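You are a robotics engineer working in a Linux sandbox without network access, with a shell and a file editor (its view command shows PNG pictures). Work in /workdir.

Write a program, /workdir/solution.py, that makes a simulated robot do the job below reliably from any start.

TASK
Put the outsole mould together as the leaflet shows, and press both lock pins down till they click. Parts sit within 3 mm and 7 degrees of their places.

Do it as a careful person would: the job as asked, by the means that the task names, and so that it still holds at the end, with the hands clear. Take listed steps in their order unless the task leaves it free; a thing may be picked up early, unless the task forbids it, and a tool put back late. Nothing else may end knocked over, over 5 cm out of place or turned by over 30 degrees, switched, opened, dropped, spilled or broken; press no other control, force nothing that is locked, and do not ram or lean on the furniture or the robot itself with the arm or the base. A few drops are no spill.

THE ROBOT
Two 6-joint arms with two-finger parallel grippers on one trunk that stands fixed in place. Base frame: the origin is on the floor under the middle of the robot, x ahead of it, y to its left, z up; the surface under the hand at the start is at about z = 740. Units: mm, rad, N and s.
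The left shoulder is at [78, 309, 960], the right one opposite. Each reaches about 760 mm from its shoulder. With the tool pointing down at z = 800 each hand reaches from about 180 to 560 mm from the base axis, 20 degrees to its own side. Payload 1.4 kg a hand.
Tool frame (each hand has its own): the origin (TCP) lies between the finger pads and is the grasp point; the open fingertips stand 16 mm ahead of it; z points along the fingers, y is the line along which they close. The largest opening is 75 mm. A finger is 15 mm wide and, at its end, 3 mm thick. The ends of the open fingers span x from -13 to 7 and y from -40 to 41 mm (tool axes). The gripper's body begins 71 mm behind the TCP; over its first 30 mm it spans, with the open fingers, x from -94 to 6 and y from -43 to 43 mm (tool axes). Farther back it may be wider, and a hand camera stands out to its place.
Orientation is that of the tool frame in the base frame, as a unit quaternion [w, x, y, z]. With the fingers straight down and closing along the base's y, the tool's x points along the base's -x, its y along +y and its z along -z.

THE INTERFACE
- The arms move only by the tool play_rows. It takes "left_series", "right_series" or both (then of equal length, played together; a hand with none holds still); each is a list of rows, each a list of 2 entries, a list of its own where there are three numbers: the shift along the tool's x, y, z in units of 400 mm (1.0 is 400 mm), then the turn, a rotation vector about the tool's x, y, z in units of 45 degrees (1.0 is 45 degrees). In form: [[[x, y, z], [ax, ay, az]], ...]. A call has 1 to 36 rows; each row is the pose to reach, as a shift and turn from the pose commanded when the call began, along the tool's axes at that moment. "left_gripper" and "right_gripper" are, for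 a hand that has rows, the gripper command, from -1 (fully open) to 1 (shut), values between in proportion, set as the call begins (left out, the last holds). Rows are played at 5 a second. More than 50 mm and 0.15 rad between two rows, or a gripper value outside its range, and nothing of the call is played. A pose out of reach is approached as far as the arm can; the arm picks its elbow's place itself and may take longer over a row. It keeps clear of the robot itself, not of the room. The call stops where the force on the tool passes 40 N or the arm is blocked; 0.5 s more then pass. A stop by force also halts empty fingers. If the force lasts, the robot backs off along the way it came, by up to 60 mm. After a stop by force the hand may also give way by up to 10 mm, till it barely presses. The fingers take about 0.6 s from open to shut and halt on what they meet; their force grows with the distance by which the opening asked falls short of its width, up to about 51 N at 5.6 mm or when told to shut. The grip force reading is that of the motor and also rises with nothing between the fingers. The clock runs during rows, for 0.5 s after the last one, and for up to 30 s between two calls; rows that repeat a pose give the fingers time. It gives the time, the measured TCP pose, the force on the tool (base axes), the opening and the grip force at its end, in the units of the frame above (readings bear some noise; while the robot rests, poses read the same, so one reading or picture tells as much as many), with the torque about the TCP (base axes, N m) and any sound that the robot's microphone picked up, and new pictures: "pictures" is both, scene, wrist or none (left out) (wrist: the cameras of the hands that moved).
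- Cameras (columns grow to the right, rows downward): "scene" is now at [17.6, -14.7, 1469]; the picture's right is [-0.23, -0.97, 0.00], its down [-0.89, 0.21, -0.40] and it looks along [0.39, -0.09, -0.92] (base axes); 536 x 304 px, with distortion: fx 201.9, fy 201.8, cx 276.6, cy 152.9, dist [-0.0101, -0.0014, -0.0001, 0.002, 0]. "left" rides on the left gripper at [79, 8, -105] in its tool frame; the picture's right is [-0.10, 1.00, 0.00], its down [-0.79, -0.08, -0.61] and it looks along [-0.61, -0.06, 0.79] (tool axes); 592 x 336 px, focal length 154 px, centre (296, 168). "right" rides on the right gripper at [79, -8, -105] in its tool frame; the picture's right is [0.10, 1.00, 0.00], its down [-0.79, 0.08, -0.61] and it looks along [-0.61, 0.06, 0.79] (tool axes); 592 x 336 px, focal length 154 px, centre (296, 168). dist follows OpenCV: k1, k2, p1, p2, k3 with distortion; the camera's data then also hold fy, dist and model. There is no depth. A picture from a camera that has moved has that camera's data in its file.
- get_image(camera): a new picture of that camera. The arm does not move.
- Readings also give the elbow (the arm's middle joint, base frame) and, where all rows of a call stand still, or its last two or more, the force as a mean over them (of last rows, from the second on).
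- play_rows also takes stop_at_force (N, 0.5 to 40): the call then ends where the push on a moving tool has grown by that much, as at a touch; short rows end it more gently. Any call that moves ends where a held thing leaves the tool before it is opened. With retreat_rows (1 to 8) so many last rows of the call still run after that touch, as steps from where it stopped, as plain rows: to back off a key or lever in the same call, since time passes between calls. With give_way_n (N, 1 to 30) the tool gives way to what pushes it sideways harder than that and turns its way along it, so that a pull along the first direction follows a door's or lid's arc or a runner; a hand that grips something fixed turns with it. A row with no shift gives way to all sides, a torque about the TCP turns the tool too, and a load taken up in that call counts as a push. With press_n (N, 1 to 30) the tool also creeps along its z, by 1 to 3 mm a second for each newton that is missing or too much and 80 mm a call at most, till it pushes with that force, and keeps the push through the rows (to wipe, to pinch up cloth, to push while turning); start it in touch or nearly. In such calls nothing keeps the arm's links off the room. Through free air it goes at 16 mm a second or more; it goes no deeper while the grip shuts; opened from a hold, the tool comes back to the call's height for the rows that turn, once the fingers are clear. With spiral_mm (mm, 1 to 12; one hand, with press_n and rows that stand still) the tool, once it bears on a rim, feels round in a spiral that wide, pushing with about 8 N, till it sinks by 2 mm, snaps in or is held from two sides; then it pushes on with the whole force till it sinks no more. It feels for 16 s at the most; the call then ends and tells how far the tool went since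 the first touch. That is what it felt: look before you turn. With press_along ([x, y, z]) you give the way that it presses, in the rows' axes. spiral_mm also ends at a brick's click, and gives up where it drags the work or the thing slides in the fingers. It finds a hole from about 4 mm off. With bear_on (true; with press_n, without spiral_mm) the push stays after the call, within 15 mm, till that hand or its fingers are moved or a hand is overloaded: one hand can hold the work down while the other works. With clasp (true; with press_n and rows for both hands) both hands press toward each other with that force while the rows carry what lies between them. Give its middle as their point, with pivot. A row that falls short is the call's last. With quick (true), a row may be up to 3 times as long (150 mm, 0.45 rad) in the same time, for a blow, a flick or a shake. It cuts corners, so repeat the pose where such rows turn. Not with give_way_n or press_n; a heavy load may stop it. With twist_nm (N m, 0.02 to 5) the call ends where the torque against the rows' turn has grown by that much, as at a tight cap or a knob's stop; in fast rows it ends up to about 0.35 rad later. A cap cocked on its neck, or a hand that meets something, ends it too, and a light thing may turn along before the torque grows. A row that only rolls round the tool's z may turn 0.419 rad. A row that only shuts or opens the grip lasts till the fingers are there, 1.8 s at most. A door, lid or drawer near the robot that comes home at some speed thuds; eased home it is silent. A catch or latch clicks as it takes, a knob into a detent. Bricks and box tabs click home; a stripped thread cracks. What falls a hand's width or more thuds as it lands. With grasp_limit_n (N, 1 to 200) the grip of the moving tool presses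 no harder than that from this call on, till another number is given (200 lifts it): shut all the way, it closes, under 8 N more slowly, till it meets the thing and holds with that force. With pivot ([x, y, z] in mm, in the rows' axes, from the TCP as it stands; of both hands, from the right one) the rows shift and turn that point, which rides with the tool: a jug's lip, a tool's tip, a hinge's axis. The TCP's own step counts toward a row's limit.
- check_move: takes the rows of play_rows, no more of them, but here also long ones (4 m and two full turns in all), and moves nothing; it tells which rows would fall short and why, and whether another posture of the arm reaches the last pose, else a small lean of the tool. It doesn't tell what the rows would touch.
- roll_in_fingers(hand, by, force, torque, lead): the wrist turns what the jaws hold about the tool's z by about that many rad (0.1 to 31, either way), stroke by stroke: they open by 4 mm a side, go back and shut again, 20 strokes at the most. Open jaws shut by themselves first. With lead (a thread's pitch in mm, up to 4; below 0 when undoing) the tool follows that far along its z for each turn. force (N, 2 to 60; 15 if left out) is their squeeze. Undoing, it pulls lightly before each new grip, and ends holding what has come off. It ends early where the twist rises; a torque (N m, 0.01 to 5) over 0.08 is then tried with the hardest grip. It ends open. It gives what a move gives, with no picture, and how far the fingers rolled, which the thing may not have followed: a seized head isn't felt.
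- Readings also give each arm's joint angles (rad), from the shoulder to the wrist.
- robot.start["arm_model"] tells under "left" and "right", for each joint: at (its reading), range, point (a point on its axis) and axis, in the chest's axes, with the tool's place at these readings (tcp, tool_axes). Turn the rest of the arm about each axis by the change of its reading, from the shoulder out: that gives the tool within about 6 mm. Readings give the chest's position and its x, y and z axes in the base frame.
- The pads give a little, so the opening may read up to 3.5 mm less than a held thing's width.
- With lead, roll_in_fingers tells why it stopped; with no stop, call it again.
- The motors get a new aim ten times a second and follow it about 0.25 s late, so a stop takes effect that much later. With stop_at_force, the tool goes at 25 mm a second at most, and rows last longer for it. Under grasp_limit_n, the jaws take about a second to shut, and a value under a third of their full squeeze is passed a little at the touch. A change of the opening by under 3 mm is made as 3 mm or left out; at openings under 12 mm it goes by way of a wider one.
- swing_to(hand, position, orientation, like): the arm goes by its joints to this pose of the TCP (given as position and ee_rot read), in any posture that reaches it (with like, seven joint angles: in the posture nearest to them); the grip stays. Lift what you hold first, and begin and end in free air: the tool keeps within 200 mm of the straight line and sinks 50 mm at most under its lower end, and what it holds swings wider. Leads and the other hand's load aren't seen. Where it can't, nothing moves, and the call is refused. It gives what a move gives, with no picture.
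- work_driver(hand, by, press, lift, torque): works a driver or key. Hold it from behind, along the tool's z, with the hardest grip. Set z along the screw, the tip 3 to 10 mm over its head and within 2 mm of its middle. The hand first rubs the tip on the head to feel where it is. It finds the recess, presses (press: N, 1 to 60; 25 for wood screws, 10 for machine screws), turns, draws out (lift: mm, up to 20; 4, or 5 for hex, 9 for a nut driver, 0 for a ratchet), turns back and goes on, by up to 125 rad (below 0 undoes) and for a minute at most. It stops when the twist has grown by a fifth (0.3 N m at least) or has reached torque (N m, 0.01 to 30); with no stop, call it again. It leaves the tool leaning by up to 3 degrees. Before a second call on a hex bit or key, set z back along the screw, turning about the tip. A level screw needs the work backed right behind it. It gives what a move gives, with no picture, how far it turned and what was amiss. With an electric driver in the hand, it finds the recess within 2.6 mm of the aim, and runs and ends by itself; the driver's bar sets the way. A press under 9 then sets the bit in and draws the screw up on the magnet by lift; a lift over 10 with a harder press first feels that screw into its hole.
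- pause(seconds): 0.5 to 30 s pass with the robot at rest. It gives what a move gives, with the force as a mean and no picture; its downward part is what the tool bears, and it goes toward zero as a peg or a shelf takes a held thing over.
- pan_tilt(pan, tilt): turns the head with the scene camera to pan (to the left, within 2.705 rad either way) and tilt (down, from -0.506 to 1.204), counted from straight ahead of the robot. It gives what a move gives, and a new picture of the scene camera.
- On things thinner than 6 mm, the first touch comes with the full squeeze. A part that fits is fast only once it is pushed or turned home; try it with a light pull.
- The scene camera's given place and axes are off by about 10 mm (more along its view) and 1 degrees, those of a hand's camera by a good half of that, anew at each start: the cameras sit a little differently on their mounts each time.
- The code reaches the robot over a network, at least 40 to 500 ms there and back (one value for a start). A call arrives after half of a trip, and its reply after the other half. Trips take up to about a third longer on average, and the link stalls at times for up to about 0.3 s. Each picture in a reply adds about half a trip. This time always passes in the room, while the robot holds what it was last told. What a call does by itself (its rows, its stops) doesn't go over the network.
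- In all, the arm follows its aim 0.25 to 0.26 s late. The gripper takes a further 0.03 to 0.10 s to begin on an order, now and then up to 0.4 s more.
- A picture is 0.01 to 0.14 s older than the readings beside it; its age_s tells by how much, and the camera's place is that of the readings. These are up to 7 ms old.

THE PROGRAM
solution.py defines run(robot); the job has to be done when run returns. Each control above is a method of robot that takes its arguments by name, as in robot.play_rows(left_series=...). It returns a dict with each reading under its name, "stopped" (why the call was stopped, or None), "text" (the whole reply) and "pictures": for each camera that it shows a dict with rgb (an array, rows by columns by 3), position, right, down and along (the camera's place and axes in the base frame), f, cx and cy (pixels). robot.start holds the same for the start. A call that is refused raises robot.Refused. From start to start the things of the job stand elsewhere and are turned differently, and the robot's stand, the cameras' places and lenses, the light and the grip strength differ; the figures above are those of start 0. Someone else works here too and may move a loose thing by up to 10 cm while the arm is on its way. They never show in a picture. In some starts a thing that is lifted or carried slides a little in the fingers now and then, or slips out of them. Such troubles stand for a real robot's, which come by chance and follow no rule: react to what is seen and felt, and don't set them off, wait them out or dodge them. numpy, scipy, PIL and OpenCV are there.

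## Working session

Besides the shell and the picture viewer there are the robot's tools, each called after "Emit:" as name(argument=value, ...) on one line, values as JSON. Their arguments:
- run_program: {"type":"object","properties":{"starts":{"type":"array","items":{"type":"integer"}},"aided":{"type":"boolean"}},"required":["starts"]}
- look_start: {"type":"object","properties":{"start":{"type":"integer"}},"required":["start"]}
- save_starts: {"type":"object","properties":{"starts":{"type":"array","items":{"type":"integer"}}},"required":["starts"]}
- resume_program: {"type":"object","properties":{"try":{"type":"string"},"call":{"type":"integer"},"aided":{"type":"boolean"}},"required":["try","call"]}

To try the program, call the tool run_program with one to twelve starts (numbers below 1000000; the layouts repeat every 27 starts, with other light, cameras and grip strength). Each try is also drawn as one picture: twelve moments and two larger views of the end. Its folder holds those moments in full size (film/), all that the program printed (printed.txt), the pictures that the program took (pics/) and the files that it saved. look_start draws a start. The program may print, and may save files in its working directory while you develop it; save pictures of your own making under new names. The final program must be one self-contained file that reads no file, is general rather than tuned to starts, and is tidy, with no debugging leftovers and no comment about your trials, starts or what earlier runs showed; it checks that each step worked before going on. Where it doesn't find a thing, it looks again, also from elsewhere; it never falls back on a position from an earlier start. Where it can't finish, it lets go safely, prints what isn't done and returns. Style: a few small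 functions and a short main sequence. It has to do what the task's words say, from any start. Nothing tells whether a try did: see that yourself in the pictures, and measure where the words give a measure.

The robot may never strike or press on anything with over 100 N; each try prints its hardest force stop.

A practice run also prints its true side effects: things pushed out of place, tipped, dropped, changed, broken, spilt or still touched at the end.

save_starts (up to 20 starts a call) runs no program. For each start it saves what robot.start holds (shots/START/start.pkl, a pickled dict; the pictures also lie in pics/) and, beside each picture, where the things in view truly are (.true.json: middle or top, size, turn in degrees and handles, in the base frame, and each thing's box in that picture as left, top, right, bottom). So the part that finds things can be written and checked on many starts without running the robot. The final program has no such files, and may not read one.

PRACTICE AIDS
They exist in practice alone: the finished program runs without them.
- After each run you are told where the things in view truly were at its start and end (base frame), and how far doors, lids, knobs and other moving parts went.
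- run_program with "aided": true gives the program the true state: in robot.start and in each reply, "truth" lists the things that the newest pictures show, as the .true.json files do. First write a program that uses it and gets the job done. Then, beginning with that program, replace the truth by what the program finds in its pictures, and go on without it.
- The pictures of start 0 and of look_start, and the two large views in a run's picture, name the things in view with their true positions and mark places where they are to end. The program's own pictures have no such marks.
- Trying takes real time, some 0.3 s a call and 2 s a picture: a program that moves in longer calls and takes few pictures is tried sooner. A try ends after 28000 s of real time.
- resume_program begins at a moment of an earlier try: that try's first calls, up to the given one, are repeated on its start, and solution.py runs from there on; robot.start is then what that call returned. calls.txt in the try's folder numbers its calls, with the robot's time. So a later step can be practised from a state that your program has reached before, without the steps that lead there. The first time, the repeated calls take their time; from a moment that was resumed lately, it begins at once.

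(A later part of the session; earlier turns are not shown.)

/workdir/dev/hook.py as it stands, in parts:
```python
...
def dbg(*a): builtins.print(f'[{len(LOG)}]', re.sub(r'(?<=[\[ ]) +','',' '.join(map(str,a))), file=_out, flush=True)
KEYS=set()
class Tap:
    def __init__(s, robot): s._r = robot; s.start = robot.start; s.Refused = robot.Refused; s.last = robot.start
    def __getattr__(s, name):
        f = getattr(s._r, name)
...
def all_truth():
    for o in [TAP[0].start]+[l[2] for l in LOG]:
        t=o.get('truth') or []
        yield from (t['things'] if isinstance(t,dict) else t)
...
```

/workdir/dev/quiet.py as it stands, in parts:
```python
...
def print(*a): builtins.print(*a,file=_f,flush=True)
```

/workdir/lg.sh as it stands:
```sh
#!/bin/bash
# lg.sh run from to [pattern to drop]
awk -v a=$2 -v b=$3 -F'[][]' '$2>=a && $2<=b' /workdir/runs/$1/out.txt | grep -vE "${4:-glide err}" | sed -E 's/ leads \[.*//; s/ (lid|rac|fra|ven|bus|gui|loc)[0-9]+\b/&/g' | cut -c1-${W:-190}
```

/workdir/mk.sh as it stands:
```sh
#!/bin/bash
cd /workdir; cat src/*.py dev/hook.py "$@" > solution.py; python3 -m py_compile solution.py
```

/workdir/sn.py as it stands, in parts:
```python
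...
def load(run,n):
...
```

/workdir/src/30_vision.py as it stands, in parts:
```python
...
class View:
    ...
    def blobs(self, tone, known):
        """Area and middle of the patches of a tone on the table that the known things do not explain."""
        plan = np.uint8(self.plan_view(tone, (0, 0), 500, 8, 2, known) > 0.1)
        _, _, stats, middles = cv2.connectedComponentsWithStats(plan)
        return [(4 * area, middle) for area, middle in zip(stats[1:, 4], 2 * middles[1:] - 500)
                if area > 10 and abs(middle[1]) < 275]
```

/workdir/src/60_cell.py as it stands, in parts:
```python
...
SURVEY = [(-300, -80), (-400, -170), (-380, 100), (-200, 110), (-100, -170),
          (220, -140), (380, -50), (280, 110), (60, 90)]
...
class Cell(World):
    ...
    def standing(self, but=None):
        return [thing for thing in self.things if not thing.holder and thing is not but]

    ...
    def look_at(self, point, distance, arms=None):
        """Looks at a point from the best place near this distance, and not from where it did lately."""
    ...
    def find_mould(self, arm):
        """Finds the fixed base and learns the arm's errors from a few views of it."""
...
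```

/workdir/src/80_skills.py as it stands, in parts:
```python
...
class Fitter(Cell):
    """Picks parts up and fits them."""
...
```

```bash
cd /workdir; for r in $(ls runs | grep -E '^(044|050|057|061|062)_'); do echo "$r: $(grep -E '== plan (toe|ball|heel|arch)|== sunk' runs/$r/out.txt | awk '/== plan/{n=$4; sub(/.*\| /,""); sub(/ o[0-9]+ tilt[-0-9.]+/,""); sub(/\[.*/,""); printf "\n   %s %s", n, $0; k=1; next} {if(n!="")printf " %s", substr($4,1,1)}' | cut -c1-110)"; done 2>&1 | head -120
```

```text
044_start1: 
   arch r c11.0 w43 p45/45 y62/180 -> arch  T
   heel r c9.3 w43 p35/35 y98/170 -> heel  T
   ball r c8.4 w59 p-15/-15 y16/-5 -> ball  T
   toe r c10.2 w57 p30/30 y120/175 -> toe  T F T T T T T T T T T
044_start3: 
   arch r c6.8 w37 p30/30 y11/90 -> arch  T
   heel r c13.6 w43 p45/45 y0/170 -> heel  T
   ball r c13.9 w59 p5/5 y87/85 -> None 
   ball r c10.0 w59 p-25/-25 y79/-10 -> ball  T
   toe r c13.8 w57 p40/40 y74/175 -> toe 
044_start5: 
   arch l c7.6 w43 p25/25 y37/-0 -> arch  T
   heel r c11.2 w43 p40/40 y-177/170 -> heel  T
   ball r c15.6 w33 p40/40 y112/60 -> None 
   ball r c6.8 w59 p25/25 y135/165 -> ball  T
   toe r c10.1 w57 p25/25 y-178/175 -> toe  T T T T T T T T T
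044_start6: 
   arch r c10.5 w43 p0/0 y127/30 -> None 
   arch r c5.5 w37 p30/30 y120/90 -> arch  T
   heel r c9.7 w43 p40/40 y76/170 -> heel  T
   heel l c9.5 w43 p36/35 y12/15 -> heel 
   heel l c9.5 w43 p37/35 y11/15 -> heel 
   heel l c9.5 w43 p36/35 y8/10 -> heel  T
   ball r c9.3 w59 p-20/-20 y13/-5 -> ball  T
   toe r c17.8 w57 p20/20 y121/85 -> None 
   toe r c10.3 w57 p-15/-15 y85/-5 -> toe  T T T T T T T T T
050_start0: 
   arch r c6.9 w37 p25/25 y-177/90 -> arch  T
   heel r c15.7 w45 p30/30 y99/145 -> None 
   heel l c9.5 w43 p40/40 y68/10 -> heel  T
   ball r c8.7 w60 p25/25 y136/160 -> ball  T
   toe r c16.9 w57 p15/15 y60/85 -> None 
   toe r c10.1 w57 p-15/-15 y85/-5 -> toe  F F F T T T T T F F T
050_start2: 
   arch r c9.9 w37 p50/50 y111/95 -> arch  T
   arch l c3.1 w37 p11/15 y89/90 -> arch  T
   arch l c3.0 w37 p10/10 y91/90 -> arch  T
   heel r c10.0 w45 p0/0 y84/145 -> None 
   heel l c5.9 w43 p-5/-5 y60/180 -> heel  T
   ball r c12.0 w59 p40/40 y12/170 -> ball  T
   toe r c11.2 w57 p40/40 y133/175 -> toe  T T T T T T T T T
050_start4: 
   arch r c4.5 w37 p25/25 y73/90 -> arch  T
   heel r c9.3 w43 p35/35 y91/170 -> heel  T
   ball r c9.8 w59 p-10/-10 y153/-5 -> ball  T
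   toe r c25.1 w32 p40/40 y139/135 -> None 
   toe r c10.2 w57 p25/25 y51/175 -> toe  T F T T T T T F F F T T T T
050_start7: 
   arch r c11.1 w37 p10/10 y-147/85 -> arch  T
   heel r c15.7 w43 p45/45 y123/90 -> None 
   heel l c5.3 w43 p10/10 y89/-0 -> heel  F F F F F F
   heel l c5.4 w43 p10/10 y91/-0 -> heel  T
   ball r c6.7 w59 p10/10 y33/175 -> ball  F T
   toe r c7.6 w57 p10/10 y26/175 -> toe  T T T T F F F F F F
057_start2: 
061_start4: 
062_start10: 
062_start11: 
   arch r c9.4 w37 p-5/-5 y47/180 -> None 
   arch l c5.0 w37 p25/25 y-2/90 -> arch  T
   heel r c26.0 w46 p50/50 y134/135 -> None 
   heel l c7.9 w43 p30/30 y67/10 -> heel  T
   ball r c14.9 w33 p-5/-5 y25/180 -> None 
   ball r c9.4 w59 p40/40 y74/165 -> ball  T
   toe r c16.8 w32 p25/25 y154/115 -> None 
   toe r c13.2 w57 p40/40 y-154/175 -> toe 
   toe l c16.3 w32 p-5/-5 y32/5 -> None 
   toe l c16.2 w57 p0/0 y86/55 -> None 
   toe l c15.6 w32 p10/10 y142/25 -> None 
   toe r c12.2 w57 p40/40 y114/175 -> toe  F F F F F F F
   toe r c12.1 w57 p40/40 y118/175 -> toe  T T T T T T
062_start12: 
   arch r c10.0 w37 p15/15 y159/60 -> None 
   arch l c4.0 w37 p20/20 y61/90 -> arch  T
   heel r c13.7 w45 p35/35 y106/155 -> None 
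   heel l c6.9 w43 p-10/-10 y61/-180 -> heel  T
   ball l c20.2 w34 p40/40 y80/95 -> None 
   ball l c9.6 w59 p-20/-20 y2/-180 -> ball  T
   toe r c12.9 w57 p45/45 y94/175 -> toe  T T T
062_start13: 
   arch r c9.6 w37 p30/30 y-146/90 -> arch  T
   heel r c11.8 w43 p30/30 y78/150 -> None 
   heel l c5.7 w43 p-5/-5 y148/0 -> heel  T
   ball r c10.0 w59 p0/0 y112/85 -> None 
   ball l c5.7 w59 p10/10 y85/-5 -> ball  T
   toe r c12.9 w32 p25/25 y99/125 -> None 
   toe l c7.5 w57 p10/10 y26/-5 -> toe  F F F F F F F
   toe l c7.5 w57 p10/10 y27/-5 -> toe  F F F F F F F
   toe l c7.5 w57 p10/10 y29/-5 -> toe  F F F F F F F
   toe l c7.5 w57 p10/10 y30/-5 -> toe  T T T T T T
062_start8: 
   arch r c6.1 w37 p20/20 y-170/90 -> arch  T
   heel r c9.5 w43 p0/0 y50/180 -> None 
   heel l c4.9 w43 p0/0 y-1/0 -> heel 
   heel l c4.9 w43 p0/0 y0/0 -> heel 
   heel l c4.9 w43 p0/0 y-0/0 -> heel 
   heel l c4.9 w43 p0/0 y0/0 -> heel 
   heel l c4.9 w43 p0/0 y-0/0 -> heel 
   heel l c4.9 w43 p0/0 y-0/0 -> heel 
   heel l c4.9 w43 p0/0 y-1/0 -> heel 
062_start9: 
   arch r c9.6 w37 p40/40 y149/85 -> arch  T
   heel r c11.4 w43 p45/45 y141/170 -> heel  T
   ball r c8.4 w59 p35/35 y55/170 -> ball  T
   toe r c10.2 w57 p30/30 y92/175 -> toe 
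   toe r c11.3 w57 p30/30 y165/175 -> toe  T T T T T T
```

```bash
cd /workdir; W=230 ./lg.sh 062_start12 409 450 xxxx | head -60; echo; W=230 ./lg.sh 062_start9 205 232 xxxx | head -50
```

```text
[410] look r [89. 15. 111.] inn [0.5 -0.6 -0.9] bas87 lid64 rac64 gui56 fra89 sta100 arc86 hee75 bal84 toe75 fil68 q3 -0.4 | 
[410] == seated True guide pin [94.3 -0.4 12. ] yaw -0.0 up [0.3 0.2] true err [0.2 -0.3 -0.5] yaw -44 tilt 0
[410] ===== done guide pin [94.8 -0. 12. ] yaw -0.0 up [-0. 0.] true err [0.5 0. -0.5] yaw -44 tilt 0
[410] ===== 7 guide pin t 988.3
[410] == plan guide pin [-326.3 69.7 14.2] yaw 90.0 up [0. -0.1] true err [-1.6 -0.3 -0.3] yaw 0 tilt 0 | l c4.6 w10 p35/35 y105/90 o22 tilt-0.00 -> guide pin [-95. 0. 12.] 0.1s
[413] look l [-330. 65. 107.] inn [-0.4 0.3 0.4] bas65 lid86 rac82 gui71 q3 -0.4 | 
[414]  glide err [0.2 1.5 3.2] [0.2 -0. -0. ] F [0.1 0.4 2.4] T [-324.9 66.4 89.5]
[415]  glide err [-0.2 0.7 0.5] [-0. 0.1 -0.2] F [1.4 -1.3 1.9] T [-325.2 65.6 86.9]
[416] look l [-326. 64. 86.] inn [-0.8 -0.6 -0.4] bas72 lid81 rac85 gui80 q3 -0.3 | 
[417]  glide err [-0.7 0.4 1.8] [-0.2 0.1 0. ] F [-0.9 1.3 1.3] T [-325.7 65.4 70.1]
[418] look l [-326. 65. 70.] inn [0.1 -0.6 -0.5] bas83 lid74 rac85 gui62 q3 -0.3 | 
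[421]  grip 0 moved [-0.3 0.2 1. ] w 8.8 T [-326. 65. 70.7]
[422] look l [-326. 65. 70.] inn [0.4 -0.5 -0.9] bas78 lid77 rac80 gui68 q3 -0.3 | guide pin [-326.6 69. 13.4] up [0.4 0.1] yaw 104.4 err [-1.7 -0.9 -1.1]
[423] STOPPED stopped in row 5 (left hand): the held thing left the tool; the commanded pose is now the measured one
[424] TROUBLE the left arm fell short: stopped in row 5 (left hand): the held thing left the tool; the commanded pose is now the measured one
[424] == recover 0.0
[427]  glide err [0.2 -1.1 -5.4] [-0.6 -0.1 -0. ] F [-0.3 -1.4 -2.8] T [-325.4 63.2 104.6]
[429] look l [-325. 63. 69.] inn [0.1 0.7 1.4] bas83 lid77 rac86 q3 -0.2 | 
[431] look l [-223. 102. 92.] inn [0.7 0.1 -0.3] bas79 lid95 rac78 q3 -0.4 | 
[433] look l [-409. 117. 84.] inn [-0.6 -0.6 -0.7] rac74 q3 -0.5 | 
[435] look l [-354. 92. 108.] inn [-0.3 -0.5 -0.5] rac82 q3 -0.3 | 
[437] look l [-377. 113. 83.] inn [0.9 0.9 0.9] rac72 q3 -0.3 | 
[439] look l [-365. 122. 83.] inn [-0.9 0.1 0.8] rac78 q3 -0.5 | 
[441] look l [-310. 64. 69.] inn [1.1 -0. 0.1] rac83 bus58 q3 -0.4 | 
[443] look l [-217. 128. 64.] inn [-0.5 0.4 -0.3] lid80 rac71 q3 -0.4 | 
[445] look l [-228. 127. 68.] inn [-0.6 -0.2 -0.1] bas57 lid77 rac76 arc39 hee39 bal52 q3 -0.4 | 
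[448] look r [486. 166. 105.] inn [-0.3 0.7 1.2] q3 -0.5 | 
[450] look r [402. 116. 129.] inn [-0. 0. -0.] q3 -0.3 | 

[206] look r [21. 13. 85.] inn [-1.1 -0.4 1.1] bas91 lid70 rac74 fra49 loc88 sta56 arc86 hee83 bal81 q3 -0.2 | 
[206] == seated True ball [23.5 -0.3 23. ] yaw 0.2 up [-0.7 1.2] true err [0.1 -0.4 -0. ] yaw -1 tilt 0
[206] ===== done ball [24.9 0. 23. ] yaw 0.0 up [-0. -0.] true err [1.6 -0.2 0. ] yaw -1 tilt 0
[206] ===== 4 toe t 487.0
[208] look r [218. -91. 59.] inn [-0.2 -0.3 -0.4] bas87 lid71 fra94 fil93 q3 -0.1 | 
[208]  recognise [225. -118. 0.] toe@-85:0.87 toe@-50:0.56 heel@60:0.44 -> toe [226.1 -120.6 0. ] yaw -85.0 up [0. 0.] true err [-0. 0.3 0. ] yaw -81 tilt 0
[208] == plan toe [227.2 -121.5 -0. ] yaw -82.7 up [-0. -0.] true err [1.1 -0.5 -0. ] yaw -81 tilt 0 | r c10.2 w57 p30/30 y92/175 o69 tilt-0.00 -> toe [59. 0. 23.] 0.7s
[210] look r [228. -117. 59.] inn [0.1 -0.3 -0.2] bas81 lid77 fra88 fil90 toe95 q3 0.7 | 
[211]  glide err [0.8 -0. 1.1] [-0.1 0. -0.3] F [0.3 -0.5 2. ] T [225.1 -116.2 44. ]
[212] look r [227. -117. 43.] inn [1.2 -0. -0.5] bas78 lid71 fra89 fil88 bal93 toe90 q3 0.7 | 
[213]  glide err [-0.6 -1.2 0.1] [-0.3 0.1 0.2] F [0.8 0.9 2.2] T [223.8 -117.3 43.1]
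[214] look r [224. -118. 43.] inn [-0. -0.3 -0.2] bas75 lid76 fra87 fil90 bal96 toe85 q3 0.7 | 
[215]  glide err [-0.2 -0.6 0.2] [-0.3 -0.1 0.2] F [-0. -0.2 1.4] T [224.2 -116.6 25.2]
[216] look r [224. -118. 25.] inn [-0.4 -0.9 -0.3] bas75 lid82 fra87 fil90 bal85 toe71 q3 0.7 | 
[219] STOPPED stopped in row 2 (right hand): the held thing left the tool; the commanded pose is now the measured one
[220] TROUBLE the right arm fell short: stopped in row 2 (right hand): the held thing left the tool; the commanded pose is now the measured one
[220] == recover 0.0
[223]  glide err [0.2 0.7 0.2] [0.2 -0. 0. ] F [1. -1.6 -2.7] T [223.3 -115.5 110.2]
[225] look r [227. -127. 69.] inn [-0. 0.9 0.7] bas80 lid68 fra85 fil87 q3 0.9 | 
[225]  recognise [229. -78. 0.] toe@0:0.91 toe@-35:0.80 heel@135:0.59 -> toe [229.6 -74. 0. ] yaw 0.0 up [0. 0.] true err [-2.8 2.1 0. ] yaw -10 tilt 0
[225] == plan toe [232.3 -75. -0. ] yaw -9.6 up [-0. 0.] true err [-0.2 1.1 -0. ] yaw -10 tilt 0 | r c11.3 w57 p30/30 y165/175 o69 tilt0.00 -> toe [59. 0. 23.] 2.7s
[227] look r [226. -75. 61.] inn [-0.4 -0.5 -0. ] bas85 fra80 fil98 toe92 q3 0.2 | 
[228]  glide err [-0.3 0.1 -0.6] [0.3 -0.2 0.3] F [-1.3 0. 2.2] T [226.4 -76.7 42.3]
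[229] look r [227. -77. 42.] inn [0.1 -0.1 -0.1] bas91 fra82 fil97 toe91 q3 0.3 | 
[230]  glide err [-0.2 -1.1 -1.3] [-0.1 0.1 -0. ] F [0.7 2. 0.9] T [226.6 -78. 23.6]
[231]  glide err [-0.3 0.2 1.5] [-0.4 0.1 -0.1] F [-0.5 -4.3 -0.4] T [226.4 -76.7 26.4]
[232] look r [226. -76. 26.] inn [-0. 0.2 -0.1] bas91 fra76 fil95 toe90 q3 0.3 | 
```

```bash
cd /workdir; cat tf.py | head -30; python3 tl.py 062_start12 420 470 "guide" | head -30; W=200 ./lg.sh 062_start12 450 2000 'look|glide' | head -40; tail -3 runs/062_start12/out.txt | cut -c1-200
```

```text
# tf.py run from to : fine truth of lid, frame, pins, vents
import sys,pickle,numpy as np,re
def th(o):
    t=o.get('truth') or []
    return t['things'] if isinstance(t,dict) else t
def table(run,a,b,pat='lid|frame|lock|vent|guide'):
    st,LOG=pickle.load(open(f'runs/{run}/log.pkl','rb'))
    B=[v[1]['base'] for v in pickle.load(open(f'runs/{run}/check.pkl','rb')).values() if v[1]['base'] is not None]
    B=B[0] if B else None
    for o in [st]+[l[2] for l in LOG]:
        for t in th(o):
            if 'mould base' in t['name']: B=np.array([*t['centre'][:2],740])
    for i in range(a,min(b,len(LOG))+1):
        n,kw,o=LOG[i-1]; s=''
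        for t in th(o):
            if re.search(pat,t['name']):
                p=t['centre']-B
                if abs(p[0])<60 and abs(p[1])<150: s+=f" {t['name'].split()[-1][:3] if 'pin' not in t['name'] else t['name'][0].upper()}({-p[1]:.1f},{p[0]:.1f},{p[2]:.1f})"+(f"y{t['yaw']+90:.1f}" if 'mould' in t['name'] else '')+f"t{t['tilt']}"
        print(i,n[:4],o.get('heard') or '',s)
if __name__=='__main__': table(sys.argv[1],int(sys.argv[2]),int(sys.argv[3]),*sys.argv[4:])
420 play_ l 7 F(-0,0,-1)   gui(-325,70,42)y0t0 gui(94,0,40)y-44t0
421 play_ l 3 F(-0,-0,1)   gui(-325,70,42)y0t0 gui(94,0,40)y-44t0
422 play_ l 1 F(-1,1,-0)   gui(-325,70,42)y0t0 gui(94,0,40)y-44t0
423 play_ l 5 F(-1,-0,-0)   gui(-325,70,42)y7t0 gui(94,0,40)y-44t0
424 swing l 0 F(-1,1,1)   gui(-325,70,42)y7t0 gui(94,0,40)y-44t0
425 pause r 0 F(-0,-0,0)   gui(-325,70,42)y7t0 gui(94,0,40)y-44t0
426 swing l 0 F(0,0,0)   gui(-325,70,42)y7t0 gui(94,0,40)y-44t0
427 play_ l 3 F(-0,-1,-3)   gui(-325,70,42)y7t0 gui(94,0,40)y-44t0
428 play_ l 10 F(-0,1,2)   gui(-325,70,42)y7t0 gui(94,0,40)y-44t0
429 play_ l 1 F(-0,2,1)   gui(-325,70,42)y7t0 gui(94,0,40)y-44t0
430 play_ l 11 F(1,-6,-0)   gui(-325,70,42)y7t0 gui(94,0,40)y-44t0
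431 play_ l 1 F(-0,-6,0)   gui(-325,70,42)y7t0 gui(94,0,40)y-44t0
432 play_ l 13 F(-2,6,1)   gui(-325,70,42)y7t0 gui(94,0,40)y-44t0
433 play_ l 1 F(-1,1,1)   gui(-325,70,42)y7t0 gui(94,0,40)y-44t0
434 play_ l 13 F(-2,6,-1)   gui(-325,70,42)y7t0 gui(94,0,40)y-44t0
435 play_ l 1 F(-2,6,-1)   gui(-325,70,42)y7t0 gui(94,0,40)y-44t0
436 play_ l 14 F(0,1,2)   gui(-325,70,42)y7t0 gui(94,0,40)y-44t0
437 play_ l 1 F(-0,0,2)   gui(-325,70,42)y7t0 gui(94,0,40)y-44t0
438 play_ l 11 F(1,-7,0)   gui(-325,70,42)y7t0 gui(94,0,40)y-44t0
439 play_ l 1 F(1,-8,-0)   gui(-325,70,42)y7t0 gui(94,0,40)y-44t0
440 play_ l 12 F(-1,0,2)   gui(-325,70,42)y7t0 gui(94,0,40)y-44t0
441 play_ l 1 F(-1,0,2)   gui(-325,70,42)y7t0 gui(94,0,40)y-44t0
442 play_ l 17 F(0,-2,1)   gui(-325,70,42)y7t0 gui(94,0,40)y-44t0
443 play_ l 1 F(0,-2,2)   gui(-325,70,42)y7t0 gui(94,0,40)y-44t0
444 play_ l 16 F(1,-1,1)   gui(-325,70,42)y7t0 gui(94,0,40)y-44t0
445 play_ l 1 F(0,-0,2)   gui(-325,70,42)y7t0 gui(94,0,40)y-44t0
446 play_ l 30 F(-2,3,3)   gui(-325,70,42)y7t0 gui(94,0,40)y-44t0
447 play_ r 32 F(0,1,1)   gui(-325,70,42)y7t0 gui(94,0,40)y-44t0
448 play_ r 1 F(-0,1,1)   gui(-325,70,42)y7t0
449 play_ r 13 F(-2,6,-1)   gui(-325,70,42)y7t0
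[486]  recognise [498. 5. 0.] guide pin@-0:0.74 guide pin@172:0.61 guide pin@172:0.60 -> guide pin [510.3 13.1 0. ] yaw 0.0 up [0. 0.] true err [416. 13.1 -12.5] yaw -44 tilt 0
[486] == plan guide pin [506.9 9.8 -0. ] yaw 0.6 up [0.1 -0.1] true err [412.6 9.8 -12.5] yaw -44 tilt 0 | r c12.8 w10 p55/55 y75/135 o22 tilt0.00 -> guide pin [-95. 0. 12.] 0.0s
[488] TROUBLE the guide pin is not where it was
[488] == recover 22.4
[495]  recognise [500. 76. 0.] guide pin@6:0.56 guide pin@7:0.56 -> None
[503]  recognise [498. 111. 0.] guide pin@174:0.62 guide pin@74:0.58 -> None
[503]  recognise [499. 208. 0.] guide pin@2:0.27 guide pin@-179:0.27 -> None
[507]  recognise [498. 44. 0.] guide pin@0:0.80 guide pin@-58:0.69 guide pin@-180:0.64 -> guide pin [513.5 53.3 0. ] yaw 0.0 up [0. 0.] true err [419.2 53.3 -12.5] yaw -44 tilt 0
[507] == plan guide pin [513.7 53.1 0. ] yaw 0.2 up [0. -0.] true err [419.4 53.1 -12.5] yaw -44 tilt 0 | r c12.7 w10 p55/55 y75/135 o22 tilt0.00 -> guide pin [-95. 0. 12.] 0.0s
[509] TROUBLE the guide pin is not where it was
[509] == recover 21.4
[537]  recognise [-104. -266. 0.] guide pin@-0:0.36 guide pin@-119:0.34 guide pin@99:0.31 -> None
[552]  recognise [499. 59. 0.] guide pin@0:0.69 guide pin@-173:0.67 guide pin@-176:0.67 -> None
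[563]  recognise [-256. 148. 0.] guide pin@-169:0.69 guide pin@-83:0.61 -> None
[615]  recognise [-104. -266. 0.] guide pin@-0:0.34 guide pin@108:0.32 guide pin@79:0.24 -> None
[620]  recognise [436. -267. 0.] guide pin@-96:0.46 guide pin@129:0.41 guide pin@-0:0.28 -> None
[624]  recognise [382. -253. 0.] guide pin@-69:0.51 guide pin@139:0.48 guide pin@-114:0.39 -> None
[672]  recognise [499. 55. 0.] guide pin@0:0.87 guide pin@179:0.72 guide pin@-179:0.67 -> guide pin [497.2 71. 0. ] yaw 0.0 up [0. 0.] true err [822. 1. -14.5] yaw 7 tilt 0
[672] == plan guide pin [498.9 73. 0. ] yaw 0.2 up [-0. 0.] true err [823.7 3. -14.5] yaw 7 tilt 0 | r c12.8 w10 p55/55 y75/135 o22 tilt-0.00 -> guide pin [-95. 0. 12.] 0.1s
[674] TROUBLE the guide pin is not where it was
[674] == recover 21.8
[679]  recognise [499. 157. 0.] guide pin@1:0.37 guide pin@2:0.36 -> None
[679]  recognise [499. 70. 0.] guide pin@0:0.92 guide pin@125:0.91 guide pin@122:0.90 -> guide pin [504.8 74.3 0. ] yaw 0.0 up [0. 0.] true err [829.6 4.3 -14.5] yaw 7 tilt 0
[679] == plan guide pin [505.4 73.9 0. ] yaw 0.2 up [0. -0.] true err [830.1 3.9 -14.5] yaw 7 tilt 0 | r c12.7 w10 p55/55 y75/135 o22 tilt0.00 -> guide pin [-95. 0. 12.] 0.1s
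[681] TROUBLE the guide pin is not where it was
[681] == recover 21.8
[695]  recognise [-117. -259. 0.] guide pin@-49:0.27 guide pin@-0:0.21 guide pin@91:0.21 -> None
[697]  recognise [-85. -272. 0.] guide pin@0:0.36 guide pin@-60:0.27 guide pin@37:0.19 -> None
[701]  recognise [-199. -274. 0.] guide pin@-172:0.46 guide pin@-56:0.28 guide pin@127:0.27 -> None
[724]  recognise [499. 3. 0.] guide pin@127:0.73 guide pin@-0:0.72 guide pin@-66:0.68 -> guide pin [503.7 5.7 0. ] yaw 0.0 up [0. 0.] true err [409.4 5.7 -12.5] yaw -44 tilt 0
[724] == plan guide pin [506.3 5.8 0. ] yaw -0.5 up [0.1 -0.1] true err [412.1 5.8 -12.5] yaw -44 tilt 0 | r c12.8 w10 p55/55 y74/135 o22 tilt0.00 -> guide pin [-95. 0. 12.] 0.1s
[726] TROUBLE the guide pin is not where it was
[726] == recover 21.8
[737]  recognise [498. 209. 0.] guide pin@178:0.29 guide pin@4:0.15 -> None
[737]  recognise [498. 132. 0.] guide pin@-6:0.36 guide pin@-14:0.33 -> None
[737]  recognise [498. 84. 0.] guide pin@-0:0.76 guide pin@122:0.61 guide pin@14:0.60 -> guide pin [514.1 95.9 0. ] yaw 0.0 up [0. 0.] true err [419.8 95.9 -12.5] yaw -44 tilt 0
[737] == plan guide pin [513.7 95.8 -0. ] yaw 0.3 up [0. -0.] true err [419.4 95.8 -12.5] yaw -44 tilt 0 | r c12.7 w10 p55/55 y75/135 o22 tilt0.00 -> guide pin [-95. 0. 12.] 0.1s
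[739] TROUBLE the guide pin is not where it was
[739] == recover 22.1
[746]  recognise [497. 86. 0.] guide pin@-64:0.82 guide pin@-65:0.78 guide pin@147:0.68 -> guide pin [488. 82.6 5. ] yaw 25.0 up [51.9 24.2] true err [418.6 94.2 -35.1] yaw -44 tilt 0
[760] TROUBLE the guide pin is not in its place
[760] == recover 22.1
[763]  glide err [0.1 2.3 8.6] [0.7 -0. -0. ] F [-0.1 3.9 -1.3] T [494. 83.5 127.8]
```

```bash
cd /workdir; W=200 ./lg.sh 062_start10 0 200 'glide' | head -90; ls runs/062_start10 | head -8; cat runs/062_start10/printed.txt | head
```

```text
[24] look l [-296. -112. 168.] inn [1.4 1.1 1.1] bas84 q3 0.0 | 
[24]  recognise [-215. -88. 0.] lid@70:0.98 lid@-110:0.49 frame@70:0.47 -> lid [-214.9 -86.5 0. ] yaw 70.0 up [0. 0.] true err [-2. -0.6 0. ] yaw 69 tilt 0
[24]  recognise [-328. -18. 0.] stocked rack@90:0.77 stocked rack@-90:0.55 stocked rack@125:0.23 -> stocked rack [-326.2 -47.8 0. ] yaw 90.0 up [0. 0.] 
[26] look l [-417. -96. 63.] inn [0.7 1. 2.2] bas94 lid79 rac87 ven100 ven100 bus99 q3 -0.2 | 
[26]  recognise [-405. -124. 0.] lock pin@176:0.76 lock pin@178:0.48 lock pin@-102:0.43 -> lock pin [-396.9 -74.6 10.1] yaw -100.0 up [-9.9 -56.4] true err [-2.6 -0.1 0. ] yaw -10 tilt 90
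[28] look l [-403. 28. 68.] inn [0.7 -0.7 -0.6] lid92 rac84 gui83 gui86 q3 -0.4 | 
[28]  recognise [-396. 20. 0.] lock pin@-16:0.74 lock pin@-117:0.45 lock pin@104:0.41 -> lock pin [-392.2 68.3 10.1] yaw -95.0 up [-5. -57.1] true err [-2.2 1.4 0. ] yaw -3 tilt 90
[30] look l [-10. -185. 179.] inn [-0.3 -0. -0.2] bas79 lid92 q3 0.0 | 
[30]  recognise [14. -140. 0.] frame@-150:0.97 frame@30:0.59 -> frame [24.3 -136. 0. ] yaw -150.0 up [0. 0.] true err [-1.2 -0.8 0. ] yaw 210 tilt 0
[32] look l [50. -258. 60.] inn [-0.3 -0.1 -0.3] bas72 fra98 q3 -0.2 | 
[35] look r [173. -94. 65.] inn [-0.7 1.1 0.3] bas69 lid57 rac55 fra88 q3 -0.0 | 
[35]  recognise [285. -65. 0.] ball@-40:0.81 ball@140:0.62 toe@135:0.56 -> ball [286.3 -63.8 0. ] yaw -40.0 up [0. 0.] true err [1.9 3. 0. ] yaw -43 tilt 0
[35]  recognise [193. -120. 0.] filler@-0:0.72 -> filler [192.7 -118.8 0. ] yaw 0.0 up [0. 0.] true err [0.4 1.2 0. ] yaw 202 tilt 0
[37] look r [291. -153. 54.] inn [-0.8 -0.4 -0.4] bas68 lid51 fra87 bal90 fil73 q3 -0.0 | 
[37]  recognise [381. -139. 0.] arch@100:0.80 ball@-80:0.66 arch@-75:0.63 -> arch [378.8 -140. 0. ] yaw 100.0 up [0. 0.] true err [-1.8 0.8 0. ] yaw 100 tilt 0
[37]  recognise [298. -190. 0.] heel@120:0.77 heel@25:0.54 toe@-20:0.47 -> heel [296.1 -193.8 0. ] yaw 120.0 up [0. 0.] true err [0.6 0.1 0. ] yaw 119 tilt 0
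[37]  recognise [323. -259. 0.] stamp@0:0.11 -> None
[37]  recognise [380. -253. 0.] stamp@-0:0.41 -> None
[39] look r [324. -218. 53.] inn [0. 0.7 0.5] bas68 fra89 arc72 hee92 q3 0.4 | 
[39]  recognise [344. -273. 0.] stamp@-0:0.20 -> None
[41] look r [332. -265. 66.] inn [-0.6 -0.9 -1.7] bas68 fra34 arc75 hee79 q3 1.0 | 
[44] look r [390. -215. 52.] inn [-0.4 0.1 -0. ] bas66 fra88 fil87 arc80 hee45 q3 0.3 | 
[44]  recognise [388. -272. 0.] stamp@-0:0.32 -> None
[46] look r [123. -238. 53.] inn [0.8 -0.2 -0.1] bas3 rac62 bal76 fil81 arc53 hee85 q3 0.1 | 
[48] look r [272. 100. 72.] inn [-0.2 0.1 0.4] bas65 q3 -0.4 | 
[48]  recognise [267. 107. 0.] toe@55:0.91 toe@90:0.88 heel@-150:0.51 -> toe [269.2 106.3 0. ] yaw 55.0 up [0. 0.] true err [-0.4 -2.2 0. ] yaw 68 tilt 0
[50] look r [335. -253. 67.] inn [-0.2 -0.2 -0. ] bal91 fil78 arc73 hee83 q3 1.0 | 
[52] look r [291. 138. 72.] inn [0.2 0. -0.1] toe72 q3 -0.4 | 
[54] look r [292. 137. 68.] inn [1.7 -0.1 1. ] bas61 toe71 q3 -0.5 | 
[57] look l [-204. 82. 70.] inn [1.4 0.1 0.2] bas84 lid90 rac95 gui63 gui76 loc59 q3 -0.5 | 
[59] look l [-202. 50. 75.] inn [-1. 0.5 0.8] bas80 lid97 rac95 gui73 gui88 loc60 q3 -0.2 | 
[61] look l [-200. 20. 67.] inn [0. -0.1 -0.7] bas82 lid92 rac91 gui84 gui92 loc49 q3 -0.3 | 
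[63] look l [-391. 123. 94.] inn [0.7 0.5 0.8] rac93 gui34 gui74 loc43 q3 -0.5 | 
[66] look r [329. 96. 90.] inn [-1.3 0.2 -0.7] bas54 toe85 q3 -0.4 | 
[68] look r [330. 120. 69.] inn [0.8 0.4 0.5] bas76 toe71 q3 -0.3 | 
[71] look l [-352. 112. 91.] inn [-0.8 -0.1 1. ] rac65 gui45 gui61 loc63 q3 -0.4 | 
[73] look l [-358. 139. 67.] inn [0.5 -1.1 -1.9] rac89 gui32 gui81 q3 -0.4 | 
[76] look r [169. 61. 88.] inn [-1.3 -0.5 -0.6] bas56 lid36 rac48 fra71 toe94 q3 -0.3 | 
[78] look r [402. 82. 91.] inn [0.9 -0.4 0.1] toe84 q3 -0.3 | 
[81] look l [-246. 65. 68.] inn [0.3 1.2 0.3] bas81 lid87 rac84 gui64 gui94 loc63 q3 -0.3 | 
[83] look l [-243. 26. 70.] inn [-0.7 -0.6 0.1] bas80 lid94 rac88 gui82 gui94 loc65 q3 -0.4 | 
[85] look l [-243. -5. 64.] inn [-0.3 0.1 -0. ] bas82 lid96 rac92 gui85 loc72 q3 -0.4 | 
[87] look l [-422. 149. 85.] inn [0.5 0.1 0. ] rac95 q3 -0.5 | 
[89] look l [-485. -225. 50.] inn [-1. 0.9 -0.6] lid69 rac79 ven89 ven86 bus90 loc79 q3 0.1 | 
[91] look l [-460. -257. 69.] inn [1.2 0.1 0.2] rac56 ven80 ven79 bus71 loc66 q3 1.0 | 
[93] look l [-248. -30. 69.] inn [-0.2 0.1 -0.4] bas75 lid89 rac87 ven89 ven91 bus81 gui100 gui87 loc56 loc78 q3 0.1 | 
[95] look l [-463. 103. 107.] inn [-0.2 -0.1 0.2] rac94 gui72 q3 -0.2 | 
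[97] look l [-396. 120. 90.] inn [-0.3 0.2 0.8] rac91 gui56 gui64 loc30 q3 -0.5 | 
[97]  recognise [-304. 169. 0.] -> None
[99] look l [-301. 116. 84.] inn [-0. 0.2 -0.1] rac71 gui58 gui91 loc19 q3 -0.1 | 
[101] look l [-280. 120. 82.] inn [-0.5 0.1 -0.2] rac90 gui75 gui85 loc44 q3 -0.3 | 
[103] look l [-239. 57. 69.] inn [0.6 -0.7 -0.4] bas61 lid86 rac83 bus85 gui100 gui98 loc0 q3 -0.4 | 
[105] look l [-428. 149. 68.] inn [-0.3 0.2 0.4] rac73 q3 -0.5 | 
[107] look l [-447. 114. 82.] inn [-0.1 -0.4 -1.1] rac86 gui76 gui82 loc65 q3 -0.4 | 
[109] look l [-372. 113. 104.] inn [0.3 0. -0. ] rac71 gui70 gui65 loc56 q3 -0.3 | 
[111] look l [-421. 127. 106.] inn [-0. 0.1 0.3] q3 -0.5 | 
[113] look l [-245. 27. 68.] inn [-0.8 -0.1 0.3] bas78 lid95 rac88 gui77 gui89 loc74 q3 -0.4 | 
[115] look l [-198. 23. 68.] inn [0.5 -0.2 -0.1] bas82 lid96 rac92 gui80 gui92 loc63 q3 -0.4 | 
[117] look l [-197. 50. 70.] inn [0.3 0.2 0.1] bas79 lid97 rac91 gui80 gui91 loc51 q3 -0.2 | 
[119] look l [-201. 82. 69.] inn [0.7 0. -0. ] bas84 lid87 rac89 gui59 gui86 q3 -0.5 | 
[122] look r [171. 62. 95.] inn [-0.1 0.1 -0.1] bas55 lid36 rac51 fra73 toe94 q3 -0.3 | 
[124] look r [398. 81. 89.] inn [-0.1 -0.5 -0.3] toe77 q3 -0.3 | 
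[126] look r [392. -214. 52.] inn [0.1 0.1 -0.1] bas68 fra85 fil84 arc83 hee64 q3 0.3 | 
[126]  recognise [388. -271. 0.] stamp@0:0.17 -> None
[128] look r [351. -233. 53.] inn [0.2 -0.3 0.2] bas63 fra86 fil88 arc84 hee87 q3 0.4 | 
[130] look r [122. -239. 56.] inn [0.2 0.1 -0.1] bas3 rac52 bal70 fil84 arc67 hee85 q3 0.1 | 
[132] look r [141. -271. 69.] inn [0.1 0.4 1. ] bas55 lid36 fra61 bal76 fil82 q3 1.0 | 
[135] look l [-272. 63. 99.] inn [-0.8 -0.2 0.5] bas87 lid100 rac89 gui71 gui97 loc77 q3 -0.4 | 
[137] look l [-267. 119. 70.] inn [-0.1 0.5 0.1] bas100 lid90 rac86 gui60 gui85 loc38 q3 -0.4 | 
[139] look l [-378. 116. 101.] inn [-0.1 -0.6 -1.1] rac91 gui59 gui82 q3 -0.2 | 
[141] look l [-430. 130. 113.] inn [1.1 1. 1.5] rac98 gui69 q3 -0.3 | 
[143] look l [-442. 94. 132.] inn [-1. -0.8 -1.2] rac93 gui71 q3 -0.2 | 
[145] look l [-337. 133. 105.] inn [-0.3 0. -0.1] rac77 gui59 loc56 q3 -0.4 | 
[147] look l [-263. 108. 65.] inn [1.3 -0.2 -0.1] rac90 gui82 gui70 loc62 q3 -0.2 | 
[149] look l [-286. 63. 97.] inn [-0.6 0.2 1.1] bas75 lid88 rac75 gui79 gui64 loc50 fra80 q3 -0.4 | 
[152] look r [200. 83. 70.] inn [-1.8 -0.5 -2.4] bas65 rac66 toe89 q3 -0.3 | 
[154] look r [349. 101. 71.] inn [0.4 0.1 0.4] toe89 q3 -0.4 | 
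[156] look r [352. -19. 65.] inn [-0.4 -0. 0.5] bas73 fra89 bal85 fil72 q3 -0.4 | 
[158] look r [349. -43. 71.] inn [-0.3 -0.6 -0.5] bas56 fra55 bal88 fil76 arc74 hee85 toe88 q3 0.1 | 
[161] look l [-203. -137. 53.] inn [-0.7 0.4 -1.3] bas79 lid96 rac75 ven97 ven100 bus91 loc62 fra80 q3 -0.1 | 
[161]  recognise [-112. -272. 0.] stamp@-0:0.32 -> None
[161]  recognise [-215. -224. 0.] stamp@0:0.00 -> None
[163] look l [-204. -188. 51.] inn [-0. 0. -0.2] lid95 rac70 ven100 ven100 bus99 loc70 fra79 q3 0.2 | 
[163]  recognise [-115. -258. 0.] stamp@0:0.42 -> None
[163]  recognise [-347. -253. 0.] stamp@0:0.92 -> stamp [-350.7 -256.3 0. ] yaw 0.0 up [0. 0.] 
[163] ===== 0 stamp t 517.3
[165] look l [-342. -214. 54.] inn [0.8 0.9 0.1] bas54 lid100 rac88 ven100 ven100 fra75 q3 0.4 | 
[165]  recognise [-224. -271. 0.] stamp@0:0.36 -> None
[167] look l [-214. -232. 53.] inn [-1.3 -0.3 -0.1] bas84 lid98 rac81 ven100 ven100 bus81 loc68 fra59 q3 0.4 | 
[169] look l [-402. -92. 54.] inn [0.6 -0.1 0.4] rac69 ven100 ven100 bus94 gui76 gui75 loc63 loc84 q3 -0.3 | 
log.pkl
o0024.jpg
o0026.jpg
o0028.jpg
o0030.jpg
o0032.jpg
o0035.jpg
o0037.jpg
Not finished, as the stamp is not in its place. Not in place: stamp, arch, heel, ball, toe, filler, guide pin, guide pin, frame, lid, bush, vent, vent, lock pin, lock pin. Lock pins not pressed home: 2.
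```

```bash
cd /workdir; ls shots | tr '\n' ' '; python3 - <<'E'
import json,glob
for f in glob.glob('shots/10/pics/*.true.json'):
    print(f,[(x['name'],x.get('centre'),x.get('box')) for x in json.load(open(f))['things']])
E
python3 mont.py 2>&1 | head -5; cat mont.py | head -20
```

```text
0 1 10 11 12 13 14 15 16 17 18 19 2 27 28 29 3 30 34 4 5 54 6 7 8 9 shots/10/pics/000_scene.true.json [('heel tread plate', [353.0, -285.0, 752.0], [328, 162, 342, 175]), ('arch tread plate', [406.0, -369.0, 747.0], [344, 149, 359, 161]), ('ball tread plate', [480.0, -274.0, 747.0], [323, 136, 332, 146]), ('toe tread plate', [655.0, -260.0, 747.0], None), ('heel filler', [427.0, -182.0, 745.0], None), ('mould frame', [412.0, -15.0, 751.0], [239, 146, 287, 183]), ('mould lid', [461.0, 223.0, 755.0], [194, 134, 223, 189]), ('guide pin', [617.0, 335.0, 782.0], None), ('air vent', [403.0, 335.0, 776.0], None), ('guide pin', [577.0, 335.0, 782.0], None), ('air vent', [369.0, 335.0, 776.0], None), ('pouring bush', [443.0, 335.0, 779.0], [174, 159, 182, 166]), ('lock pin', [583.0, 403.0, 750.0], [166, 134, 172, 146]), ('lock pin', [442.0, 410.0, 750.0], [158, 161, 167, 176]), ('yellow sandal', [427.0, 595.0, 760.0], [109, 163, 126, 192]), ('shoe box lid flap', [502.0, 680.0, 741.0], [89, 145, 113, 185])]
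shots/10/pics/000_right.true.json [('heel tread plate', [353.0, -285.0, 752.0], [199, 125, 224, 146]), ('arch tread plate', [406.0, -369.0, 747.0], [169, 144, 196, 160]), ('ball tread plate', [480.0, -274.0, 747.0], None), ('toe tread plate', [655.0, -260.0, 747.0], None), ('heel filler', [427.0, -182.0, 745.0], [251, 155, 259, 164]), ('mould frame', [412.0, -15.0, 751.0], [273, 134, 362, 179]), ('mould lid', [461.0, 223.0, 755.0], [364, 136, 422, 192]), ('guide pin', [617.0, 335.0, 782.0], [398, 209, 407, 219]), ('air vent', [403.0, 335.0, 776.0], [433, 162, 441, 168]), ('guide pin', [577.0, 335.0, 782.0], [404, 202, 413, 212]), ('air vent', [369.0, 335.0, 776.0], [440, 152, 449, 158]), ('pouring bush', [443.0, 335.0, 779.0], [423, 171, 436, 181]), ('lock pin', [583.0, 403.0, 750.0], [412, 192, 425, 204]), ('lock pin', [442.0, 410.0, 750.0], [436, 160, 455, 177]), ('yellow sandal', [427.0, 595.0, 760.0], [478, 150, 530, 181]), ('shoe box lid flap', [502.0, 680.0, 741.0], [476, 161, 531, 201])]
shots/10/pics/000_left.true.json [('heel tread plate', [353.0, -285.0, 752.0], [0, 144, 27, 163]), ('arch tread plate', [406.0, -369.0, 747.0], [0, 162, 21, 177]), ('ball tread plate', [480.0, -274.0, 747.0], [49, 179, 69, 197]), ('toe tread plate', [655.0, -260.0, 747.0], [95, 217, 116, 227]), ('heel filler', [427.0, -182.0, 745.0], [65, 170, 80, 178]), ('mould frame', [412.0, -15.0, 751.0], [95, 143, 153, 192]), ('mould lid', [461.0, 223.0, 755.0], [201, 141, 227, 198]), ('guide pin', [617.0, 335.0, 782.0], [257, 222, 263, 234]), ('air vent', [403.0, 335.0, 776.0], None), ('guide pin', [577.0, 335.0, 782.0], [255, 214, 260, 226]), ('air vent', [369.0, 335.0, 776.0], [238, 157, 245, 164]), ('pouring bush', [443.0, 335.0, 779.0], None), ('lock pin', [583.0, 403.0, 750.0], [278, 202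, 285, 217]), ('lock pin', [442.0, 410.0, 750.0], [276, 165, 284, 185]), ('yellow sandal', [427.0, 595.0, 760.0], [345, 148, 364, 170]), ('shoe box lid flap', [502.0, 680.0, 741.0], [370, 161, 393, 189])]
Traceback (most recent call last):
  File "/workdir/mont.py", line 17, in <module>
    out=sys.argv[1]; cols=int(sys.argv[2]); scale=float(sys.argv[3]); a=sys.argv[4:]
        ~~~~~~~~^^^
IndexError: list index out of range
import sys, cv2, numpy as np
def mont(files, out, cols=2, scale=1.0, crop=None, label=True):
    ims=[]
    for f in files:
        im=cv2.imread(f) if isinstance(f,str) else f
        if crop: im=im[crop[1]:crop[3],crop[0]:crop[2]]
        im=cv2.resize(im,None,fx=scale,fy=scale,interpolation=cv2.INTER_CUBIC)
        if label and isinstance(f,str): cv2.putText(im,f[-34:],(3,12),0,0.45,(0,255,255),1)
        ims.append(im)
    h=max(i.shape[0] for i in ims); w=max(i.shape[1] for i in ims)
    rows=(len(ims)+cols-1)//cols
    M=np.zeros((rows*h,cols*w,3),np.uint8)
    for k,i in enumerate(ims):
        M[k//cols*h:k//cols*h+i.shape[0],k%cols*w:k%cols*w+i.shape[1]]=i
    cv2.imwrite(out,M)
if __name__=='__main__':
    out=sys.argv[1]; cols=int(sys.argv[2]); scale=float(sys.argv[3]); a=sys.argv[4:]
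    crop=None
    if ',' in a[0]: crop=[int(x) for x in a[0].split(',')]; a=a[1:]
    mont(a,out,cols,scale,crop)
```

Emit:
look_start(start=10)

```text
t: 0.0
left_position: [257.0, 474.6, 963.4]
left_ee_rot: [-0.004, -0.002, 1.0, 0.004]
left_wrist_force: [0.3, -0.1, -0.6]
left_torque: [0.01, 0.01, -0.02]
left_width: 74.9
left_grasp_force: 0.0
left_joint angles: [-0.621, 0.099, 0.0, 1.789, 1.255, 1.581, -0.62]
left_elbow: [98.0, 326.9, 1223.2]
right_position: [253.0, -98.8, 1004.2]
right_ee_rot: [-0.001, -0.002, 1.0, 0.004]
right_wrist_force: [-0.1, -0.5, -0.2]
right_torque: [0.02, 0.01, 0.03]
right_width: 74.9
right_grasp_force: 0.0
right_joint angles: [0.7, 0.148, 0.0, 1.571, 1.419, 1.564, 0.696]
right_elbow: [105.1, -261.9, 1220.9]
chest position: [0.0, 0.0, 959.9]
chest axes: [[1.0, -0.0002, 0.0], [0.0002, 1.0, 0.0], [0.0, 0.0, 1.0]]
head pan, tilt: [-0.11, 1.038]
pictures: runs/069_start10/pics/000_scene.png, runs/069_start10/pics/000_right.png, runs/069_start10/pics/000_left.png
```

```bash
cd /workdir; python3 mont.py v/a.png 1 2 runs/069_start10/pics/000_scene.png runs/069_start10/pics/000_right.png; python3 - <<'E'
import pickle,numpy as np,glob,json
for n in range(20):
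    T={}
    for f in glob.glob(f'shots/{n}/pics/*.true.json'):
        for x in json.load(open(f))['things']: T[x['name']]=x.get('centre')
    b=T.get('pouring bush'); s=T.get('size stamp')
    print(n,b and (b[0]+104,b[1]-324.7),s, s and b and (-(s[1]-b[1]+324.7),s[0]-b[0]-104))
E
```

```text
0 (547.0, -89.69999999999999) None None
1 (547.0, -89.69999999999999) None None
2 (497.0, 110.30000000000001) [595.0, -74.0, 750.0] (184.3, 98.0)
3 (597.0, -89.69999999999999) [517.0, -251.0, 750.0] (161.3, -80.0)
4 (547.0, -89.69999999999999) [397.0, -456.0, 750.0] (366.3, -150.0)
5 (497.0, 60.30000000000001) None None
6 (547.0, -39.69999999999999) None None
7 (447.0, 10.300000000000011) [424.0, -213.0, 750.0] (223.3, -23.0)
8 (447.0, 10.300000000000011) [300.0, -184.0, 750.0] (194.3, -147.0)
9 (547.0, 10.300000000000011) None None
10 (547.0, 10.300000000000011) None None
11 (547.0, 60.30000000000001) None None
12 (547.0, 110.30000000000001) [570.0, -261.0, 750.0] (371.3, 23.0)
13 (447.0, 60.30000000000001) [420.0, -373.0, 750.0] (433.3, -27.0)
14 (547.0, 60.30000000000001) [470.0, -232.0, 750.0] (292.3, -77.0)
15 (547.0, -39.69999999999999) [445.0, -219.0, 750.0] (179.3, -102.0)
16 (447.0, -89.69999999999999) None None
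17 (497.0, -39.69999999999999) [380.0, -449.0, 750.0] (409.3, -117.0)
18 (447.0, -39.69999999999999) [554.0, -121.0, 750.0] (81.30000000000001, 107.0)
19 (547.0, 60.30000000000001) [462.0, -267.0, 750.0] (327.3, -85.0)
```

View /workdir/v/a.png

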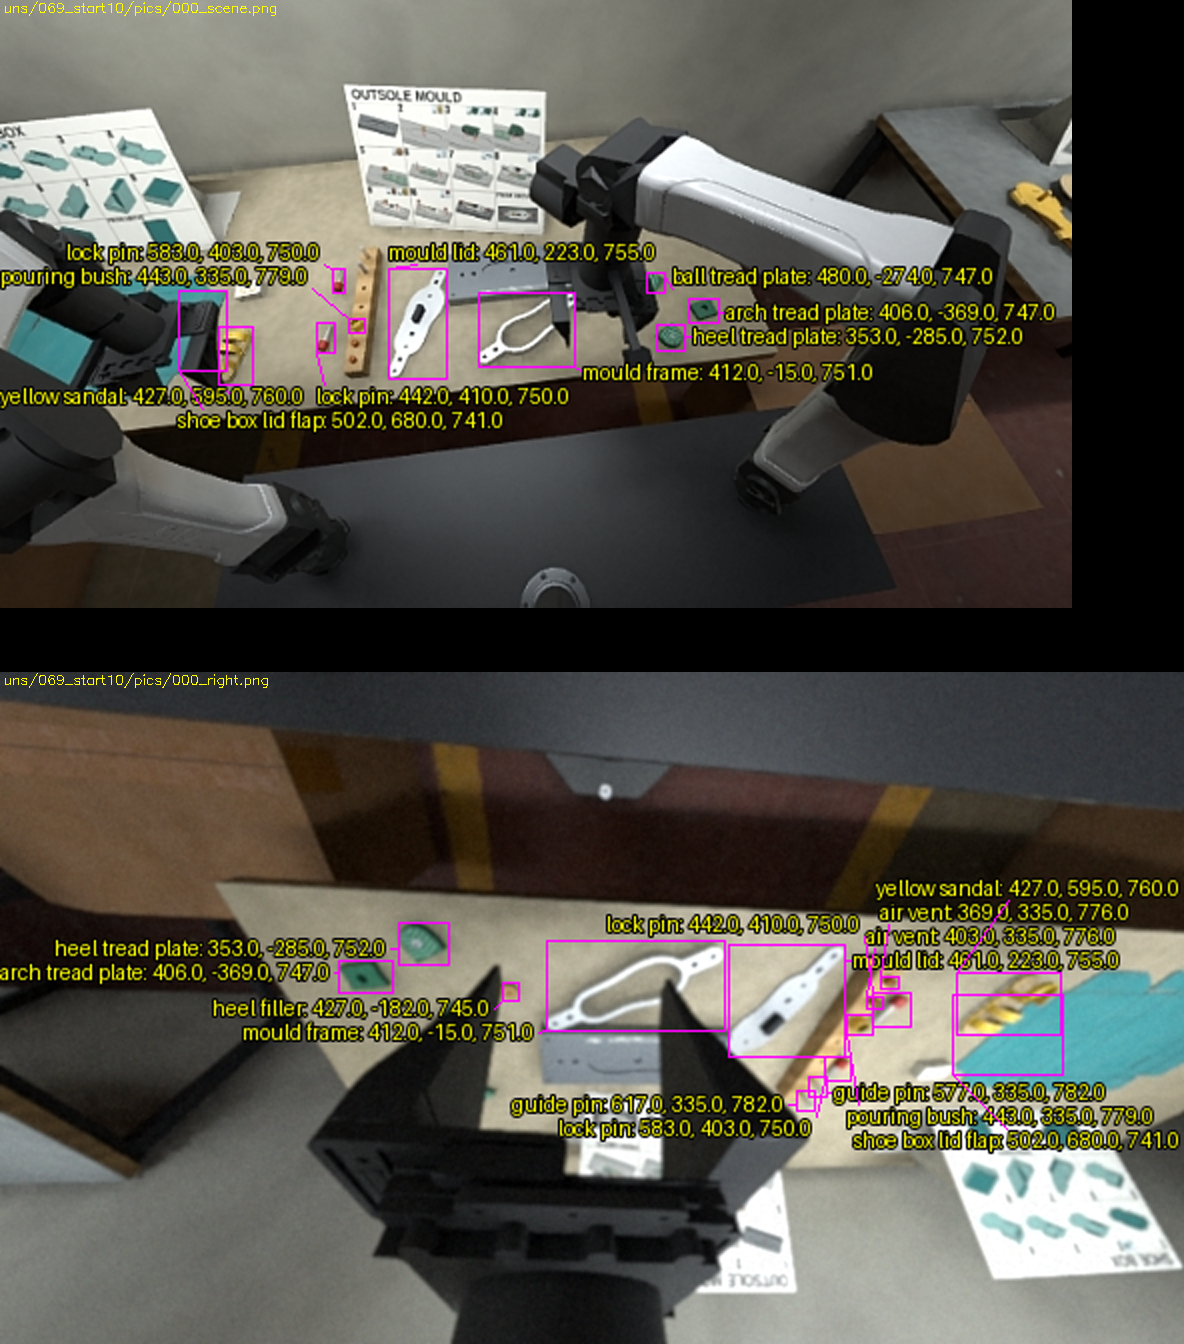

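```bash
cd /workdir; cat > dev/x_s.py <<'E'
def main(robot):
    c=Fitter(robot)
    right,left=c.arms
    views=c.find_mould(right)
    for spot in SURVEY[5:]+[(300,-120),(430,-150),(430,50)]:
        v=c.look_at((*spot,12),280,[right]); dbg(spot,[(a,np.round(b)) for a,b in v.blobs('yellow',c.standing())])
    dbg([t for t in all_truth() if 'stamp' in t['name']][:1])
E
./mk.sh dev/x_s.py
```

```text
(no output)
```

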